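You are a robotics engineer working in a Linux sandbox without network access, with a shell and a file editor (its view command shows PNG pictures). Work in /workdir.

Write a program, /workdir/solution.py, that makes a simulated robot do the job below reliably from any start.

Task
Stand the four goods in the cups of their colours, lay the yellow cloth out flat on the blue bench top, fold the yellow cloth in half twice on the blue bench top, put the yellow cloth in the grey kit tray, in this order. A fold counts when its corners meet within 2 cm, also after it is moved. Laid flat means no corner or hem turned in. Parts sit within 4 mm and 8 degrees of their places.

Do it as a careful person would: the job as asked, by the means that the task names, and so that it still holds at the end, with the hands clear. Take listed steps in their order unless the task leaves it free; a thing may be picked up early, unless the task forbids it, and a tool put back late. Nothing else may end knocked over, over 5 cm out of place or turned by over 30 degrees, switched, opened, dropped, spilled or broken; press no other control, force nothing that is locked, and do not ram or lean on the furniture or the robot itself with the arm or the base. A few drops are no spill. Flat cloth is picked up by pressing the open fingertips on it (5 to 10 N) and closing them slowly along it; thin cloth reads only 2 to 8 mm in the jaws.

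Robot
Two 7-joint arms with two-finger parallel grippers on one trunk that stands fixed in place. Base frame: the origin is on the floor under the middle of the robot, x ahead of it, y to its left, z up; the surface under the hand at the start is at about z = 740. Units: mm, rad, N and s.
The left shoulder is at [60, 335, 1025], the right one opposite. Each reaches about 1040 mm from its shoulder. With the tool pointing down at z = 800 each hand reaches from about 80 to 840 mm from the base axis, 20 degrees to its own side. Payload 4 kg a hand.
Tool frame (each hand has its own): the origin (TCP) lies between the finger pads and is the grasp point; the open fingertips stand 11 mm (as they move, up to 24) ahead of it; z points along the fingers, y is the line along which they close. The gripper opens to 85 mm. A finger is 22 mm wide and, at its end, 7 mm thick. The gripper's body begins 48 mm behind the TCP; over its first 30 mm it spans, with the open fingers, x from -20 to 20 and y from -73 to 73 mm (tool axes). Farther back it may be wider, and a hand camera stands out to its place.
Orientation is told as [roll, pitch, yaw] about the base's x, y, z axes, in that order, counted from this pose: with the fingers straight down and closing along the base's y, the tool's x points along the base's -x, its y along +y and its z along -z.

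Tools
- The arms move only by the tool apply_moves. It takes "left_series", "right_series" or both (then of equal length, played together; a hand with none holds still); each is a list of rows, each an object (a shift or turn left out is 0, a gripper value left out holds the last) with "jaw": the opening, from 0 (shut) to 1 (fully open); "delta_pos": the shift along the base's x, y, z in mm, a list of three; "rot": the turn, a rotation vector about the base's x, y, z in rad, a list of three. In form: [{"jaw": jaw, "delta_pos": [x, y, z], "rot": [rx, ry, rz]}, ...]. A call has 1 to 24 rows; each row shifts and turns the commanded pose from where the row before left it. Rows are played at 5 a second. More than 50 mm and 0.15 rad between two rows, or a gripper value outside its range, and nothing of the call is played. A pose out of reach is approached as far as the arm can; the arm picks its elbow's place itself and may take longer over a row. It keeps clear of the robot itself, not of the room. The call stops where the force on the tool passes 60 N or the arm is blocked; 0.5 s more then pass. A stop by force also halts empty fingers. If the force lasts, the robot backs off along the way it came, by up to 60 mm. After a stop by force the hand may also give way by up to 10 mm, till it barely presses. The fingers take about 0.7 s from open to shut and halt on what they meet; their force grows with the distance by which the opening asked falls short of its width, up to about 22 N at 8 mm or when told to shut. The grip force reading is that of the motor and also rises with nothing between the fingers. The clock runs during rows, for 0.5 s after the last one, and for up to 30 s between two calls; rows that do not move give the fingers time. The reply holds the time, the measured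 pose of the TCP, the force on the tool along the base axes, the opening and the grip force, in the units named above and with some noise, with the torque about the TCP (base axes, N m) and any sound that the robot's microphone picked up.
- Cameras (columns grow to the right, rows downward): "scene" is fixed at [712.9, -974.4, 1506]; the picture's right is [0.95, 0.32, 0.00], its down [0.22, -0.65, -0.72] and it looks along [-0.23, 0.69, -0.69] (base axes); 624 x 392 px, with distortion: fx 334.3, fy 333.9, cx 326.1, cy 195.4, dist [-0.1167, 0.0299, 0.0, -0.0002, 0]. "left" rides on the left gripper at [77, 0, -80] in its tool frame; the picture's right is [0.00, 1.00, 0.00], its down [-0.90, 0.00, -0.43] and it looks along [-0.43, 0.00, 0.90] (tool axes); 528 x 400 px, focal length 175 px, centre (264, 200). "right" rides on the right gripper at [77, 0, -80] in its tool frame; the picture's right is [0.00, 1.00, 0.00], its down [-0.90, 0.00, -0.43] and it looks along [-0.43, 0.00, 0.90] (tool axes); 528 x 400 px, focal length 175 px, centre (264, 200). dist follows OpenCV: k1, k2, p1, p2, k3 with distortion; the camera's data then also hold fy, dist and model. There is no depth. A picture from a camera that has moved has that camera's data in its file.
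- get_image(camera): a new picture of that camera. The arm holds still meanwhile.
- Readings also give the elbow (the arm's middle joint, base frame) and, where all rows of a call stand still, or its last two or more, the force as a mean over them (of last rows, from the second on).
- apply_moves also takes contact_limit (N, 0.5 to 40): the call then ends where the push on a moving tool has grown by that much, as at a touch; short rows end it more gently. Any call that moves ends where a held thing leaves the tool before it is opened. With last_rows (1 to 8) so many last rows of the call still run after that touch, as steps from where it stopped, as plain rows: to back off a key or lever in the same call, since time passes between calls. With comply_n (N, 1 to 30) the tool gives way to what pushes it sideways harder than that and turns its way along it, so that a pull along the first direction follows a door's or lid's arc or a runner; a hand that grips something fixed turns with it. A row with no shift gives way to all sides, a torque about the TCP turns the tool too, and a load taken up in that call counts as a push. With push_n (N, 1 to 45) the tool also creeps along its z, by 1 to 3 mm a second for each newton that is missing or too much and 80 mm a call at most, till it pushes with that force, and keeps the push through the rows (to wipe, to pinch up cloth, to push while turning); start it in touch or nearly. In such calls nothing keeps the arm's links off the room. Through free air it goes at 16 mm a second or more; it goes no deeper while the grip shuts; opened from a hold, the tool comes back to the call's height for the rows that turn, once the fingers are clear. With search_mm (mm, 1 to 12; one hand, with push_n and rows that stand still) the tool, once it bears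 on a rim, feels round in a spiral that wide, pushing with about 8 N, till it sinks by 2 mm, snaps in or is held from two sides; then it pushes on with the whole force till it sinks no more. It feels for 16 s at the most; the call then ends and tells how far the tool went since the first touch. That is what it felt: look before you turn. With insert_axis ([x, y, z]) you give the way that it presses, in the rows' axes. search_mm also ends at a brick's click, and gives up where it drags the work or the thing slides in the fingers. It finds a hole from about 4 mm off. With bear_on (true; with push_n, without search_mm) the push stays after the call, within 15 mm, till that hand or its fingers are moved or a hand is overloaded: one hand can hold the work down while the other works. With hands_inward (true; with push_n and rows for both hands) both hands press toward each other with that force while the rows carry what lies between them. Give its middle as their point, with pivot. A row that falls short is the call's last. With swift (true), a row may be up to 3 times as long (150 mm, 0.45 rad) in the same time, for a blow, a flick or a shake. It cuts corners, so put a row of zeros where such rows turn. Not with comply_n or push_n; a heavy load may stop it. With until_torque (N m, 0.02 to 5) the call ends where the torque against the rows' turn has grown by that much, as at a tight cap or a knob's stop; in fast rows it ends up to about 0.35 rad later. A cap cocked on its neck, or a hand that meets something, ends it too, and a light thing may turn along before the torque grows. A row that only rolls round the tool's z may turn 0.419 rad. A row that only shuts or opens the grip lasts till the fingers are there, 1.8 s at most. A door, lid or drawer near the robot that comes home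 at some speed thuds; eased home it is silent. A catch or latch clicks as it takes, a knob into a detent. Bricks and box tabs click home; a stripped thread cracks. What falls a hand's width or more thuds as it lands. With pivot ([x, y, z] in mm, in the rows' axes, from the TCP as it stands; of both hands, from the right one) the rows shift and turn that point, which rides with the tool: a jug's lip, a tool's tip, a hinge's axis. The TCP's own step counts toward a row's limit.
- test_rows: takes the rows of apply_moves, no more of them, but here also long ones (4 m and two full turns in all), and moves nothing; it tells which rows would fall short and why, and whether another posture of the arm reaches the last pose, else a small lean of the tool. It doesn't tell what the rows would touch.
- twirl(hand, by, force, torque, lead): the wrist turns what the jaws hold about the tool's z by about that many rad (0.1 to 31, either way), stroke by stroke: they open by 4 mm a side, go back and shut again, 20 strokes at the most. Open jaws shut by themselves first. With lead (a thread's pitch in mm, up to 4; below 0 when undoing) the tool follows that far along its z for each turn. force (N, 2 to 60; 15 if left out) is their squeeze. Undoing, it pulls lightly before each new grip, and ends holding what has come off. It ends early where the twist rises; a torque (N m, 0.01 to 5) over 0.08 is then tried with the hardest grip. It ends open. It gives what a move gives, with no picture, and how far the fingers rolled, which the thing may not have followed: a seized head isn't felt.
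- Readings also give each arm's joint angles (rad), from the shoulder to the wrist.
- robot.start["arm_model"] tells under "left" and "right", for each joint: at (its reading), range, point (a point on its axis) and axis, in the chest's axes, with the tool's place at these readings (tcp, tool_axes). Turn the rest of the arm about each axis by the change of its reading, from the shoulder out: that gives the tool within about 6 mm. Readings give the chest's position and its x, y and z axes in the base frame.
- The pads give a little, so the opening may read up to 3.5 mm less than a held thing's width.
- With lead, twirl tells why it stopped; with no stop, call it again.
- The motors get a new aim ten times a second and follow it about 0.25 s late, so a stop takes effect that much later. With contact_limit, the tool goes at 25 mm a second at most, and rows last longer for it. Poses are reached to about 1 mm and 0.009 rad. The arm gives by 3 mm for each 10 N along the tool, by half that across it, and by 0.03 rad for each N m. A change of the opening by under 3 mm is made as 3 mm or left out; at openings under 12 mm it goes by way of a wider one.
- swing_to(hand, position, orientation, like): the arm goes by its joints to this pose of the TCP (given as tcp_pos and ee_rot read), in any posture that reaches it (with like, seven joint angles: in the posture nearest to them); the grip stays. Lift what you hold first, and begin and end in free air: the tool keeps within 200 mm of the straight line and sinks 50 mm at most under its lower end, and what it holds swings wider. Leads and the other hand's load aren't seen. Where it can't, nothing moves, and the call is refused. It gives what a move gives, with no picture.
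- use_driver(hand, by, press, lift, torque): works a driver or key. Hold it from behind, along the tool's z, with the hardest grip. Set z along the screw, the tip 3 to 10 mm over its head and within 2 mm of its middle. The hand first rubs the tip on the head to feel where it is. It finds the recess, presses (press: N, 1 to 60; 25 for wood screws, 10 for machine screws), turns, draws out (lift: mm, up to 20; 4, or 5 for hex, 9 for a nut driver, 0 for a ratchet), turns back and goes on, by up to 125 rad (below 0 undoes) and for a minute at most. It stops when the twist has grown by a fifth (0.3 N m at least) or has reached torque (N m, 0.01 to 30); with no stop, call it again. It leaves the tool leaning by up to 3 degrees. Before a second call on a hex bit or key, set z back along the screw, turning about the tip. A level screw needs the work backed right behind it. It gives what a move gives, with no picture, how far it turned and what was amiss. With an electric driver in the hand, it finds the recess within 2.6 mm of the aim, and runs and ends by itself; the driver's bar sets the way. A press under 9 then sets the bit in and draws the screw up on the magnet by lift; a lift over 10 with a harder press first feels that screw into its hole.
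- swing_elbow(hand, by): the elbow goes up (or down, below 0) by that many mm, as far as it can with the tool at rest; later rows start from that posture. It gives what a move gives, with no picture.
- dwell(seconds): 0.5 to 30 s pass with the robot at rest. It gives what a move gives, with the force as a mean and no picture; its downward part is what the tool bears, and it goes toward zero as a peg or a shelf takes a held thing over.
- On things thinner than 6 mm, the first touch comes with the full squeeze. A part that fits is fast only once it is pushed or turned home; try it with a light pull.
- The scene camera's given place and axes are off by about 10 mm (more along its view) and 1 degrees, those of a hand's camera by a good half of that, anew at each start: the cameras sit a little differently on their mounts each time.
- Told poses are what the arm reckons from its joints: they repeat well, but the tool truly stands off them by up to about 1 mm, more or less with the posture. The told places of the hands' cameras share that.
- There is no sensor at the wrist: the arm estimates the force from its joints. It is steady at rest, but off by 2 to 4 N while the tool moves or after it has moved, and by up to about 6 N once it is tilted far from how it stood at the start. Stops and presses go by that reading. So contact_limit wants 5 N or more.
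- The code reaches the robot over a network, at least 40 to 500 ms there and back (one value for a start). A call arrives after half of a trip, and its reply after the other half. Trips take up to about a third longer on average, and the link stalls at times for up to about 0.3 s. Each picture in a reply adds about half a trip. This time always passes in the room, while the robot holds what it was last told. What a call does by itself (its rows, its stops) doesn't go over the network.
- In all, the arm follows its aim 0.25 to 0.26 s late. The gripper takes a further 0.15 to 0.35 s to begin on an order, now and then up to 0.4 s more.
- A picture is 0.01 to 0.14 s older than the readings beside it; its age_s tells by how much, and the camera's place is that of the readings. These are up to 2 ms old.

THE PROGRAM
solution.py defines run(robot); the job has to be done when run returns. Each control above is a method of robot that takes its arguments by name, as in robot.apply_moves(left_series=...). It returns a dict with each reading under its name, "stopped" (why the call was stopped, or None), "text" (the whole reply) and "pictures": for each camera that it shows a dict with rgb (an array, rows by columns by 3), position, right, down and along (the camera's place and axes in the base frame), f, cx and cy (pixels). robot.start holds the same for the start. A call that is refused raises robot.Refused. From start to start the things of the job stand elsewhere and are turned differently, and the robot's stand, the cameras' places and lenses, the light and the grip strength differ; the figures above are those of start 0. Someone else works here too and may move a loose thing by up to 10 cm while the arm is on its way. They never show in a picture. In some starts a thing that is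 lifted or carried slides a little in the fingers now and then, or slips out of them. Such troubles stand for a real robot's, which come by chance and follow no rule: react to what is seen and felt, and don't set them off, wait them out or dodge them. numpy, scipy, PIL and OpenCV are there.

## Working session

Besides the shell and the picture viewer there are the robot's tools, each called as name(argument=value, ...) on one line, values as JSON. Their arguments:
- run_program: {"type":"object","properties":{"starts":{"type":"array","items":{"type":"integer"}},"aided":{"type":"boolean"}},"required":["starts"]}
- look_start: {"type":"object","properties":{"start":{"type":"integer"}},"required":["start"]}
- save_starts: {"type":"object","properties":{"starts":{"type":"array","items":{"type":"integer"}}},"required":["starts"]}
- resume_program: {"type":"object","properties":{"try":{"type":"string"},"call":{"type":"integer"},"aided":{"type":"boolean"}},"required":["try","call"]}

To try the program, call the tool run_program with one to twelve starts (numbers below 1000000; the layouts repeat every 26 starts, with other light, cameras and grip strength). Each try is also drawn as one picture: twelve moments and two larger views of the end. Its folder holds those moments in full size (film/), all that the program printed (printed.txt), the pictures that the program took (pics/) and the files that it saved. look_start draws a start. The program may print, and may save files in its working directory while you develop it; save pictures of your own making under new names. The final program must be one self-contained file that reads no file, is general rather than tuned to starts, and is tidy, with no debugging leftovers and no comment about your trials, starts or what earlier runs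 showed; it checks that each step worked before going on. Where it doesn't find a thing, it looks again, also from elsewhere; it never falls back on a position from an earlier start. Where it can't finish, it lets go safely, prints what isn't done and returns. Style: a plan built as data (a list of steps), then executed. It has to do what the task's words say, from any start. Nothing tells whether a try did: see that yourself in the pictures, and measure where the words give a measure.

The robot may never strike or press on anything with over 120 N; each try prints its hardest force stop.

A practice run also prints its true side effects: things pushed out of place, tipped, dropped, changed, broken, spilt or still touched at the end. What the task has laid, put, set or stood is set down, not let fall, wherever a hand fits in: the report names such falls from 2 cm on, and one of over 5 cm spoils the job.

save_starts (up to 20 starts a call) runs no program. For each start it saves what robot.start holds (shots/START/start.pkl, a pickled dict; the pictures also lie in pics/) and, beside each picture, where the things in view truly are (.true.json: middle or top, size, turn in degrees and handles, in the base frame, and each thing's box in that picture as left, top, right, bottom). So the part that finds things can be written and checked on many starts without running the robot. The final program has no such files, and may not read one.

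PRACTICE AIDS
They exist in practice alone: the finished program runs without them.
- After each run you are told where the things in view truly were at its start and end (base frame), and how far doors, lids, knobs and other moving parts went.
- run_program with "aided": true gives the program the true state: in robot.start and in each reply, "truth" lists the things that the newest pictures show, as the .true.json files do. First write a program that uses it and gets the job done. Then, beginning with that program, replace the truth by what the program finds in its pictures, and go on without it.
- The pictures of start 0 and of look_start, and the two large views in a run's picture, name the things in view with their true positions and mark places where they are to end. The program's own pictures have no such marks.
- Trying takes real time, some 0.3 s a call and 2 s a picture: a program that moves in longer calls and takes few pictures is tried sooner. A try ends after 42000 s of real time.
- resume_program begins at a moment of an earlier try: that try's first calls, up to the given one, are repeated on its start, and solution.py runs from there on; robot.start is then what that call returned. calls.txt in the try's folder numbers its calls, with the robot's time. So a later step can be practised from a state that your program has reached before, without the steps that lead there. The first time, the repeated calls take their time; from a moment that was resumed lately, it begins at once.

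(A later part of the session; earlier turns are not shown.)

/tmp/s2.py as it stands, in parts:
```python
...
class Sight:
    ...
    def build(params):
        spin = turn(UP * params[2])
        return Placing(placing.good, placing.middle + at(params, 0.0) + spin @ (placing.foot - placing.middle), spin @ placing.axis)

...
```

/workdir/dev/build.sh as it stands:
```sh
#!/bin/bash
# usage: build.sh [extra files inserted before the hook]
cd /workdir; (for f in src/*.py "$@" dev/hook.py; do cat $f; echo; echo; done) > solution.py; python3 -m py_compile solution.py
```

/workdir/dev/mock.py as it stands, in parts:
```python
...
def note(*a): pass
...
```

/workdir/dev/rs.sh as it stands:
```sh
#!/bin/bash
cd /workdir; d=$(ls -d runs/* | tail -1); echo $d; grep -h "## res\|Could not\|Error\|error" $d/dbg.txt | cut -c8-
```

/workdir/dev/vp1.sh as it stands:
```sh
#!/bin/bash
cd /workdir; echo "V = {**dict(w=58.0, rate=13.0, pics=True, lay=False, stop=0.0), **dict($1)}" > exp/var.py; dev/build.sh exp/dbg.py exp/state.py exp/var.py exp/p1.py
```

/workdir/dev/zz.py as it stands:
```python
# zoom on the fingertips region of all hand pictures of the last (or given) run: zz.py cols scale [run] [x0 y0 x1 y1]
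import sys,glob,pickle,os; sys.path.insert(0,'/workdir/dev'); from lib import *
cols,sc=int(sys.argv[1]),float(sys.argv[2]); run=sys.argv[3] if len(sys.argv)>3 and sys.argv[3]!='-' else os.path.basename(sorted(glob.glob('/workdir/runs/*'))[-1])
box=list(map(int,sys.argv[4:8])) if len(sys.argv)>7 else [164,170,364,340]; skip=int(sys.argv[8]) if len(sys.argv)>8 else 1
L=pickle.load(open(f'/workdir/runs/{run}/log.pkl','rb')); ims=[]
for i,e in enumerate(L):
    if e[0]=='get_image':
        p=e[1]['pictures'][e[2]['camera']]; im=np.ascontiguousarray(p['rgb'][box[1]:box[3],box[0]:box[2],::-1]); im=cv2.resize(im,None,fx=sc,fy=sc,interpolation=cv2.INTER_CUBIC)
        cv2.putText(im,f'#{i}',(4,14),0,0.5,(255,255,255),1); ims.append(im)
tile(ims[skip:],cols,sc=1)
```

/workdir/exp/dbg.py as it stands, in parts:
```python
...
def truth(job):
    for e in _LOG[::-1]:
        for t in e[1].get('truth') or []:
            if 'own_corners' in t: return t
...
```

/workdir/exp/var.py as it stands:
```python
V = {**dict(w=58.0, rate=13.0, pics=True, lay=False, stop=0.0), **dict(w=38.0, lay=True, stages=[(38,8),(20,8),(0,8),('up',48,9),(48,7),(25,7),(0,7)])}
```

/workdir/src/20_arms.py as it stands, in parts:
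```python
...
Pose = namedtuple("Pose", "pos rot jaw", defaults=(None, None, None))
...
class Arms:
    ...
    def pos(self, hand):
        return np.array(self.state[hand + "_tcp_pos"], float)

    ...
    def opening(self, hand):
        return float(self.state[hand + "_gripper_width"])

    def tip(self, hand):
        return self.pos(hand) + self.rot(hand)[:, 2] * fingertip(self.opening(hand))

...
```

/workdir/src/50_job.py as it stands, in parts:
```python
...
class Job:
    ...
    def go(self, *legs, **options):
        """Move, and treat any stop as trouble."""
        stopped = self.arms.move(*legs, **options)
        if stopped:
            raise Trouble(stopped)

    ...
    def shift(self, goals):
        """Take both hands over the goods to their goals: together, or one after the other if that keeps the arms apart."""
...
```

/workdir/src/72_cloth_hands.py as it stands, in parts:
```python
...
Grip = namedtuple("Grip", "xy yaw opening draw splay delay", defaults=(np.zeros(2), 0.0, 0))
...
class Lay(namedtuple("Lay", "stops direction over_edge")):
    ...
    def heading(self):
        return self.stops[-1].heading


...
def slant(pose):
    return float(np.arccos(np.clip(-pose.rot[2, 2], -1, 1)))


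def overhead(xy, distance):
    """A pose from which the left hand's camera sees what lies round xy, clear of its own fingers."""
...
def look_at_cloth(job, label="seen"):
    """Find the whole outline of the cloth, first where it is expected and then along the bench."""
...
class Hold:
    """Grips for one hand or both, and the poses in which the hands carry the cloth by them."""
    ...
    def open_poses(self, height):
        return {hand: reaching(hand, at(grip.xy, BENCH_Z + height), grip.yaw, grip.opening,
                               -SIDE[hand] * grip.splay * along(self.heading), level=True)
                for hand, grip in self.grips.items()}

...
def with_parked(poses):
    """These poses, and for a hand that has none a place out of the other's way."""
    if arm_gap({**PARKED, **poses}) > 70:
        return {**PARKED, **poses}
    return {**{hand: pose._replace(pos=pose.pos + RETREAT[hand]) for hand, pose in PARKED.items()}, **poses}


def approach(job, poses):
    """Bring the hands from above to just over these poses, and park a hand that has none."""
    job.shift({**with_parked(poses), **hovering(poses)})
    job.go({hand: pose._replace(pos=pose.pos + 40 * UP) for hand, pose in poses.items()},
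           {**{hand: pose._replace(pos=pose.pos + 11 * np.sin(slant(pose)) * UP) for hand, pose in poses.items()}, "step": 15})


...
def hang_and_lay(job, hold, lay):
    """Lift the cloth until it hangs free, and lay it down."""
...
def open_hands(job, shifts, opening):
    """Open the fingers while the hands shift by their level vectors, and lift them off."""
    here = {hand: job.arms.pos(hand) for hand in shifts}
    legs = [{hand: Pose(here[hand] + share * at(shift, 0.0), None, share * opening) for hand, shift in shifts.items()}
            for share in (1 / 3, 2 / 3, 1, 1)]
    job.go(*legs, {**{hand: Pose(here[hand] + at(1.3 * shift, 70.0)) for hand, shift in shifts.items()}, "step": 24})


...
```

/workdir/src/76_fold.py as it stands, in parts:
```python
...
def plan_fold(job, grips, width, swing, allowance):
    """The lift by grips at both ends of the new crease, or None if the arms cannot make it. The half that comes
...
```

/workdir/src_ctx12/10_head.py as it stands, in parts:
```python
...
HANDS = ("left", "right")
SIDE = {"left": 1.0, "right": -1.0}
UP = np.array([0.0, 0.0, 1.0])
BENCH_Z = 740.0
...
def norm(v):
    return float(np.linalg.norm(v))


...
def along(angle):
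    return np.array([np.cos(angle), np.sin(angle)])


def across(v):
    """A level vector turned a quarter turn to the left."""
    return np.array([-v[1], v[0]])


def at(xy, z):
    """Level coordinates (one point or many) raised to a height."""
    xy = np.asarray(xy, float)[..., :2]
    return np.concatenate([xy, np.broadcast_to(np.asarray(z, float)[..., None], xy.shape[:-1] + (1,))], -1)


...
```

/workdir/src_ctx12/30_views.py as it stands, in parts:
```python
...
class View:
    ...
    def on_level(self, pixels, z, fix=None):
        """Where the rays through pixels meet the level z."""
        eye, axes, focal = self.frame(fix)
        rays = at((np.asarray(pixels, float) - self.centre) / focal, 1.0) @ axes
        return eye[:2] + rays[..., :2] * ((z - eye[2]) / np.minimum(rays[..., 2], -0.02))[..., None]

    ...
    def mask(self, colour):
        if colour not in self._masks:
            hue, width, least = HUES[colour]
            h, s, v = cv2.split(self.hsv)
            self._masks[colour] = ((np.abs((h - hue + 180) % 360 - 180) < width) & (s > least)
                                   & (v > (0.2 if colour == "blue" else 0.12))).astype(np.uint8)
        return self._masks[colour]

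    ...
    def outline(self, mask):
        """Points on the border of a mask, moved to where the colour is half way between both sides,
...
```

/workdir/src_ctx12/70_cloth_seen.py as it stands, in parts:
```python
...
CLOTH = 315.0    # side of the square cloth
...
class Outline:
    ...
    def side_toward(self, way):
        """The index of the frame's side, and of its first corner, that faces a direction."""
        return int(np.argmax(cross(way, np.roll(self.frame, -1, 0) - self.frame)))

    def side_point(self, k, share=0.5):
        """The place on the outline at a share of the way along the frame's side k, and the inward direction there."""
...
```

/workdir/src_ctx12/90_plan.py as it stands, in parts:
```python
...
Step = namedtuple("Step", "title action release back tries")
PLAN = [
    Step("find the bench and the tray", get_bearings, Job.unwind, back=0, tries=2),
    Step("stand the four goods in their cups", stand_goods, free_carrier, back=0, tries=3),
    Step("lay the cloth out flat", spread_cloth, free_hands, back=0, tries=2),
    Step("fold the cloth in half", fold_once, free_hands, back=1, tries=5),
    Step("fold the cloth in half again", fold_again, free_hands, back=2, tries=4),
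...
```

resume_program(try="055_start103", call=192, aided=true)

```text
start 103: the program ran to its end; ended at 428 s after 22 calls; force stops 0; side effects: ck cloth is still touched; picture: runs/063_start103/film.png
truly, at the start (base frame, mm): teal spray bottle middle [426.0, -55.0, 794.0], turned -140.0 degrees; orange keyboard brush middle [329.0, -99.0, 779.0], turned 132.0 degrees; red air blower middle [557.0, -50.0, 796.0], turned -161.0 degrees; purple swab tube middle [594.0, -117.0, 786.0], turned -71.0 degrees; yellow cloth middle [474.0, 126.0, 760.0], its own corners [[427.0, 109.0, 741.0], [503.0, 40.0, 741.0], [518.0, 88.0, 787.0], [533.0, 276.0, 743.0]], 26% lying open; blue bench top top [505.0, -5.0, 740.0], turned -90.0 degrees; grey kit tray top [379.0, -295.0, 744.0], turned -90.0 degrees; grey kit tray middle [415.0, -295.0, 755.0], turned -90.0 degrees
truly, at the end (base frame, mm): teal spray bottle middle [522.0, -216.0, 798.0], turned -163.0 degrees; orange keyboard brush middle [521.0, -267.0, 783.0], turned 98.0 degrees; red air blower middle [521.0, -321.0, 800.0], turned 171.0 degrees; purple swab tube middle [522.0, -377.0, 790.0], turned -133.0 degrees; yellow cloth middle [334.0, 5.0, 747.0], its own corners [[272.0, 88.0, 742.0], [273.0, 79.0, 741.0], [258.0, 70.0, 741.0], [257.0, 82.0, 742.0]], 23% lying open; blue bench top top [505.0, -5.0, 740.0], turned -90.0 degrees; grey kit tray top [379.0, -295.0, 744.0], turned -90.0 degrees; grey kit tray middle [415.0, -295.0, 755.0], turned -90.0 degrees
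```

```bash
cd /workdir; dev/rs.sh; python3 dev/zz.py 5 2.2 - 194 190 334 310 1
```

```text
runs/063_start103
pre 154 157 156 155
(38, 8) jaw 38.80 38.50 drawn out/in 0 -1 top 749.00 call 6
(20, 8) jaw 19.90 19.20 drawn out/in 14 9 top 759.00 call 8
(0, 8) jaw 2.40 3.10 drawn out/in 25 8 top 762.00 call 10
('up', 48, 9) jaw 47.90 48.30 drawn out/in 25 8 top 766.00 call 12
(48, 7) jaw 47.90 48.30 drawn out/in 25 8 top 766.00 call 14
(25, 7) jaw 24.50 23.10 drawn out/in 47 26 top 773.00 call 16
(0, 7) jaw 3.80 4.50 drawn out/in 75 48 top 776.00 call 18
hang 119 135 133 113 y  21  13  23  31 jaw 3.80 4.50 err 30 call 20
laid 112 127 128 113 y  25  16  28  34 jaw 3.80 4.50 err 23 call 22
```

View /workdir/view/a.png

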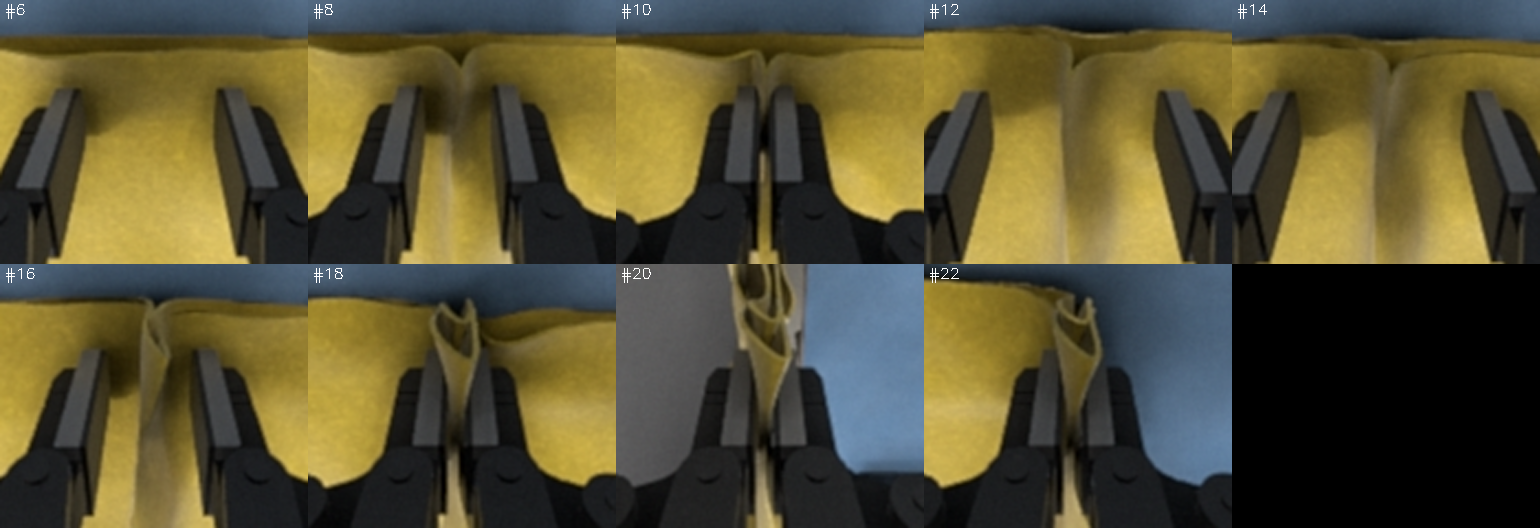

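```bash
cd /workdir; sed -i 's|rows = max(int(np.ceil((w0 - w) / V\[.rate.\])), 1)|rows = max(int(np.ceil(abs(w0 - w) / V["rate"] * (1 + (w > w0 + 5)))), 1)|' exp/p1.py; grep -n "rows = max" exp/p1.py | cut -c1-160; dev/vp1.sh "w=38.0, lay=True, stages=[(38,8),(0,8),(44,8),('up',85,14),(85,7),(50,7),(25,7),(0,7)]"
```

```text
23:            w, push = stage; w0 = arms.opening(oh); rows = max(int(np.ceil(abs(w0 - w) / V["rate"] * (1 + (w > w0 + 5)))), 1)
```

resume_program(try="055_start103", call=192, aided=true)

```text
start 103: the program ran to its end; ended at 434 s after 24 calls; force stops 0; side effects: ck cloth is still touched; picture: runs/064_start103/film.png
truly, at the start (base frame, mm): teal spray bottle middle [426.0, -55.0, 794.0], turned -140.0 degrees; orange keyboard brush middle [329.0, -99.0, 779.0], turned 132.0 degrees; red air blower middle [557.0, -50.0, 796.0], turned -161.0 degrees; purple swab tube middle [594.0, -117.0, 786.0], turned -71.0 degrees; yellow cloth middle [474.0, 126.0, 760.0], its own corners [[427.0, 109.0, 741.0], [503.0, 40.0, 741.0], [518.0, 88.0, 787.0], [533.0, 276.0, 743.0]], 26% lying open; blue bench top top [505.0, -5.0, 740.0], turned -90.0 degrees; grey kit tray top [379.0, -295.0, 744.0], turned -90.0 degrees; grey kit tray middle [415.0, -295.0, 755.0], turned -90.0 degrees
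truly, at the end (base frame, mm): teal spray bottle middle [522.0, -216.0, 798.0], turned -163.0 degrees; orange keyboard brush middle [521.0, -267.0, 783.0], turned 98.0 degrees; red air blower middle [521.0, -321.0, 800.0], turned 171.0 degrees; purple swab tube middle [522.0, -377.0, 790.0], turned -133.0 degrees; yellow cloth middle [335.0, 2.0, 748.0], its own corners [[277.0, 79.0, 745.0], [277.0, 86.0, 742.0], [258.0, 78.0, 741.0], [255.0, 69.0, 742.0]], 21% lying open; blue bench top top [505.0, -5.0, 740.0], turned -90.0 degrees; grey kit tray top [379.0, -295.0, 744.0], turned -90.0 degrees; grey kit tray middle [415.0, -295.0, 755.0], turned -90.0 degrees
```

```bash
cd /workdir; dev/rs.sh; python3 dev/zz.py 5 1.8 - 179 180 349 310 1
```

```text
runs/064_start103
pre 154 157 156 155
(38, 8) jaw 38.80 38.50 drawn out/in 0 -1 top 749.00 call 6
(0, 8) jaw 2.10 3.80 drawn out/in 29 10 top 761.00 call 8
(44, 8) jaw 45.10 44.80 drawn out/in 12 -3 top 754.00 call 10
('up', 85, 14) jaw 84.70 85.00 drawn out/in 12 -4 top 754.00 call 12
(85, 7) jaw 84.70 85.00 drawn out/in 12 -4 top 754.00 call 14
(50, 7) jaw 50.40 48.30 drawn out/in 34 18 top 767.00 call 16
(25, 7) jaw 24.80 24.80 drawn out/in 61 44 top 772.00 call 18
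(0, 7) jaw 3.50 4.50 drawn out/in 88 56 top 775.00 call 20
hang 114 133 133 109 y  29  23  13  25 jaw 3.50 4.50 err 29 call 22
laid 108 127 130 108 y  34  26  17  27 jaw 3.50 4.50 err 28 call 24
```

View /workdir/view/a.png

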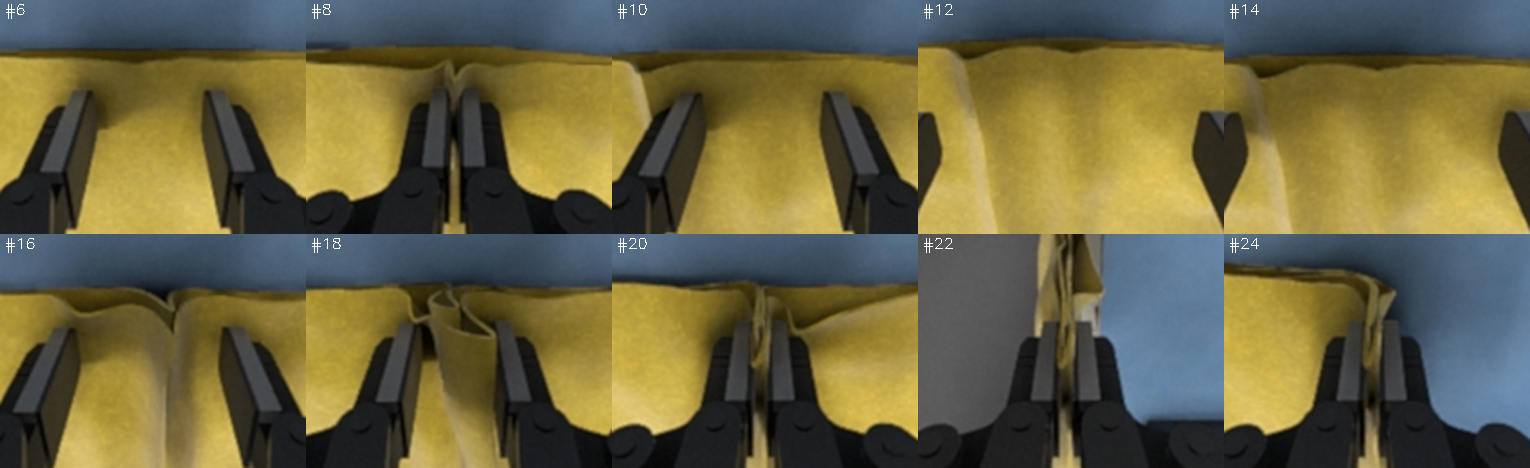

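```bash
cd /workdir
cat > exp/p3.py <<'E'
# fold 2 with the leaning hand's fingertip corners on the lower layer's strip
_EXTRA = dict(cloth_place=np.array([450.0, 0.0]), missed_folds=0, crease=np.array([0.15, -0.99]), load=None, upset=set(), overhang=False)
def tc(job): return np.array(truth(job)['own_corners'], float)
def I(x): return ' '.join('%3.0f' % v for v in x)
def second(job):
    arms = job.arms; grips = []
    for way, inset, splay, w in ((-job.crease, V['off'] + 11 * np.cos(V['lean']), V['lean'], V['w']), (job.crease, V['inb'], V['leanb'], V['wb'])):
        point, inward = job.cloth.side_point(job.cloth.side_toward(way))
        grips.append(Grip(point + inset * inward, heading(inward), w, splay=splay))
    lift = plan_fold(job, grips, CLOTH / 2, 0.0, 0.0)
    if not lift: note('res no plan'); return
    _, hold, lay = lift
    c = tc(job); fwd = -across(along(hold.heading)); side = (c[:, :2] - hold.middle) @ fwd
    order = sorted(range(4), key=lambda k: (side[k] < 0, c[k, 2] * (1 if side[k] < 0 else -1)))
    c0 = c[order]; oh = min(HANDS, key=lambda h: norm(c0[:, :2].mean(0) - hold.grips[h].xy)); inward = -SIDE[oh] * along(hold.heading)
    approach(job, hold.open_poses(22)); job.go({**{h: Pose() for h in HANDS}, 'rows': 2}); view = job.look(oh)
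    pts = view.on_level(view.outline(view.mask('yellow'))[0], BENCH_Z + 1.5) - hold.grips[oh].xy
    edge = np.median(pts[(np.abs(pts @ fwd) < 30) & (np.abs(pts @ inward + 11) < 12)] @ inward)
    move = edge + V['off'] + 11 * np.cos(V['lean']) - 3 * np.tan(V['lean'])
    note('res pre', I(np.abs((c0[:, :2] - hold.grips[oh].xy) @ fwd)), 'y', I((c0[:, :2] - hold.grips[oh].xy) @ inward - edge), 'edge', edge, 'move', move, oh)
    hold = Hold({**hold.grips, oh: hold.grips[oh]._replace(xy=hold.grips[oh].xy + move * inward)})
    job.go({h: p._replace(pos=p.pos + 11 * np.sin(slant(p)) * UP) for h, p in hold.open_poses(5).items()})
    def tell(label):
        s = (tc(job)[order][:, :2] - c0[:, :2]) @ fwd
        note('res', label, 'jaw', arms.opening(oh), arms.opening(HANDS[oh == 'left']), 'drawn', I(s * [-1, -1, 1, 1]), 'tip', (arms.tip(oh)[:2] - hold.grips[oh].xy) @ inward, 'top', truth(job)['top_z'])
        if V['pics']: job.look(oh)
    last = 1.0
    for share in V['shares']:
        rows = max(int(np.ceil((last - share) * V['w'] / V['rate'])), 1)
        arms.move(*({h: Pose(None, None, g.opening * (last + (share - last) * min((k + 1) / rows, 1))) for h, g in hold.grips.items()} for k in range(rows + 2 + (share == 0))), push_n=V['push'])
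        tell(share); last = share
    hold = Hold({hand: grip._replace(xy=job.arms.tip(hand)[:2]) for hand, grip in hold.grips.items()}); hold.slack = V['slack']
    def look(job, hold, label):
        c = tc(job)[order]; t = arms.tip(oh); rel = c - t; up = t[2] > 850
        note('res', 'hang' if up else 'laid', I(-rel[:, 2 if up else 0]), 'y', I(rel[:, 1] * SIDE[oh]), 'jaw', arms.opening('left'), arms.opening('right'), 'err %.0f' % max(norm(a - b) for a, b in itertools.combinations(c, 2)), 'call', len(_LOG))
        if V['pics']: job.look(oh)
    globals()['debug_look'] = look
    hang_and_lay(job, hold, lay)
    open_hands(job, {hand: V['flop'] * lay.direction for hand in HANDS}, 30.0)
    job.go({hand: Pose(job.arms.pos(hand) + at(SIDE[hand] * 50 * along(lay.heading), 50.0)) for hand in HANDS})
    job.cloth_place, job.crease = lay.end - 55 * lay.direction, lay.direction
    job.shift(with_parked({'left': overhead(job.cloth_place, 200)})); job.look('left'); c = tc(job)[order]; rel = c - c[0]
    note('res free x', I(-rel[:, 0]), 'y', I(rel[:, 1] * SIDE[oh]), 'z', I(c[:, 2] - 740), 'err %.0f' % max(norm(a - b) for a, b in itertools.combinations(c, 2)), 'call', len(_LOG))
def experiment(job):
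    look_at_cloth(job); second(job)
PLAN[:] = [Step('exp', experiment, free_hands, 0, 1)]
E
cat > dev/vp3.sh <<'E'
#!/bin/bash
cd /workdir; echo "V = {**dict(w=38.0, wb=38.0, push=7.0, lean=0.6, leanb=0.1, off=0.5, inb=15.0, rate=13.0, shares=[1,0.5,0], slack=-1.0, flop=0.0, pics=True), **dict($1)}" > exp/var.py; dev/build.sh exp/dbg.py exp/state.py exp/var.py exp/p3.py $2
E
chmod +x dev/vp3.sh; dev/vp3.sh ""
```

```text
(no output)
```

resume_program(try="055_start103", call=192, aided=true)

```text
start 103: the program ran to its end; ended at 420 s after 21 calls; force stops 0; side effects: none; picture: runs/065_start103/film.png
truly, at the start (base frame, mm): teal spray bottle middle [426.0, -55.0, 794.0], turned -140.0 degrees; orange keyboard brush middle [329.0, -99.0, 779.0], turned 132.0 degrees; red air blower middle [557.0, -50.0, 796.0], turned -161.0 degrees; purple swab tube middle [594.0, -117.0, 786.0], turned -71.0 degrees; yellow cloth middle [474.0, 126.0, 760.0], its own corners [[427.0, 109.0, 741.0], [503.0, 40.0, 741.0], [518.0, 88.0, 787.0], [533.0, 276.0, 743.0]], 26% lying open; blue bench top top [505.0, -5.0, 740.0], turned -90.0 degrees; grey kit tray top [379.0, -295.0, 744.0], turned -90.0 degrees; grey kit tray middle [415.0, -295.0, 755.0], turned -90.0 degrees
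truly, at the end (base frame, mm): teal spray bottle middle [522.0, -216.0, 798.0], turned -163.0 degrees; orange keyboard brush middle [521.0, -267.0, 783.0], turned 98.0 degrees; red air blower middle [521.0, -321.0, 800.0], turned 171.0 degrees; purple swab tube middle [522.0, -377.0, 790.0], turned -133.0 degrees; yellow cloth middle [322.0, 0.0, 745.0], its own corners [[245.0, 74.0, 744.0], [268.0, 82.0, 742.0], [243.0, 71.0, 741.0], [241.0, 73.0, 743.0]], 26% lying open; grey kit tray top [379.0, -295.0, 744.0], turned -90.0 degrees; grey kit tray middle [415.0, -295.0, 755.0], turned -90.0 degrees; red scrap tray middle [485.0, -770.0, 754.0], turned -90.0 degrees
```

```bash
cd /workdir; dev/rs.sh; python3 dev/zz.py 4 1.8 - 164 160 364 310 1
```

```text
runs/065_start103
pre 154 157 156 155 y   3   4   3   4 edge -9.75 move -2.23 left
1 jaw 38.80 38.50 drawn  -0  -0   1   1 tip 5.35 top 750.00
0.50 jaw 19.60 19.20 drawn   8   8  15  16 tip 7.70 top 763.00
0 jaw 3.10 3.10 drawn  11   9  16  16 tip 8.06 top 766.00
hang 130 151 150 137 y   7   3   1   7 jaw 3.10 3.10 err 22 call 15
laid 116 141 143 140 y  19   8  11  11 jaw 3.10 3.10 err 28 call 17
free x  -0  25  27  23 y   0 -11  -9  -8 z   2   1   3   4 err 28 call 22
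```

View /workdir/view/a.png

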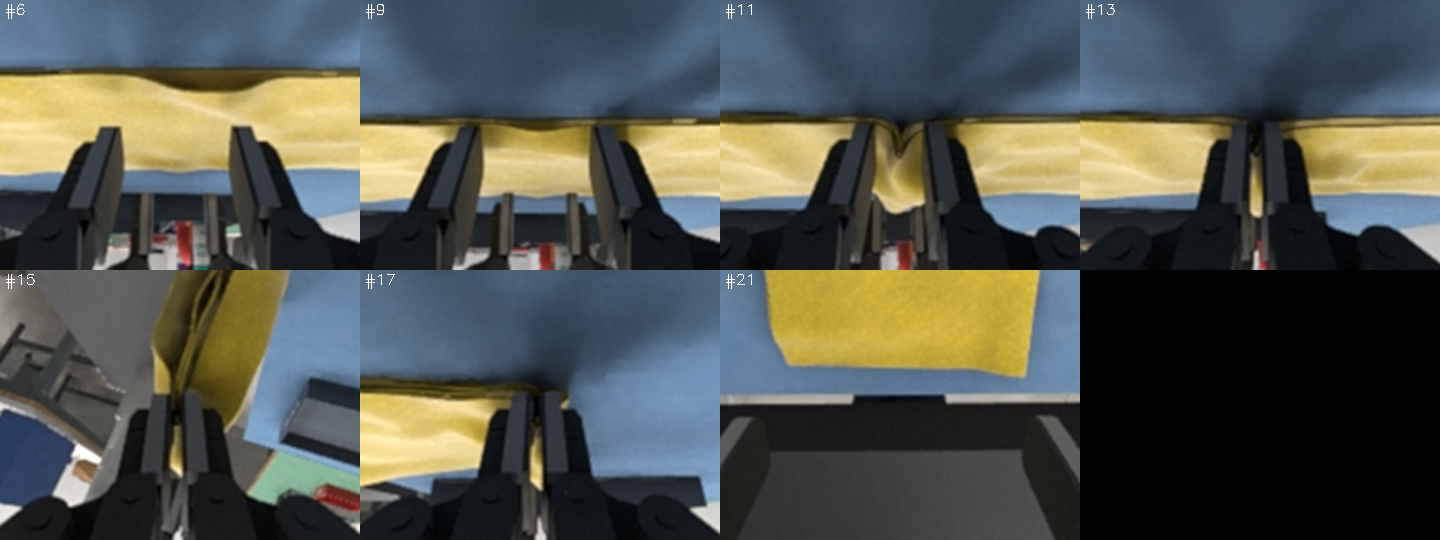

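```bash
cd /workdir; wc -l src/*.py; ls exp dev | head -150
```

```text
    65 src/10_head.py
   221 src/20_arms.py
   124 src/30_views.py
   186 src/40_scene.py
   168 src/45_goods_seen.py
   198 src/50_job.py
   106 src/60_goods.py
   166 src/62_goods_plan.py
   229 src/64_goods_move.py
   133 src/70_cloth_seen.py
   283 src/72_cloth_hands.py
   157 src/73_smooth.py
   179 src/74_spread.py
   124 src/76_fold.py
    43 src/90_plan.py
  2382 total
dev:
base0.py
build.sh
cal0.py
cal1.py
col0.py
crop.py
cstat.py
e_pic.pkl
e_tcp.pkl
fix005.pkl
folds.py
hook.py
ik.pkl
ik2.py
ikdata.py
ikfit.py
layouts.pkl
lib.py
lim.py
mkstate.py
mock.py
mont.py
pics.py
pleats.py
prof0.py
res.sh
rs.sh
seq.py
show.py
side.py
story.py
sum.sh
summ.py
t48.py
t49.py
t50.py
t51.py
t52.py
t53.py
t54.py
t55.py
t56.py
t57.py
t58.py
t59.py
t60.py
t61.py
t62.py
t63.py
t64.py
t65.py
t66.py
t67.py
t_blunt.py
t_cal.py
t_catch.py
t_comf.py
t_fallen.py
t_flat.py
t_hang.py
t_hang2.py
t_hover.py
t_kind.py
t_loc.py
t_match.py
t_out.py
t_pic.py
t_plan.py
t_pleat.py
t_policy.py
t_prof.py
t_sag.py
t_seat.py
t_slide.py
t_stage.py
t_stroke.py
t_tilt.py
t_tr.py
tile.py
tops.py
tr.py
var.sh
vc.sh
vd.sh
vp.sh
vp1.sh
vp2.sh
vp3.sh
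vs.sh
worst.py
zoom.py
zz.py

exp:
base.py
c1.py
d1.py
dbg.py
e1.py
f2.py
m1.py
m2.py
m3.py
m4.py
m5.py
m6.py
p1.py
p2.py
p3.py
pic.py
r0.py
r1.py
r2.py
r3.py
r4.py
r5.py
r6.py
r7.py
r8.py
r9.py
s1.py
s2.py
state.py
v1.py
v2.py
v3.py
v4.py
v5.py
v6.py
v7.py
var.py
```

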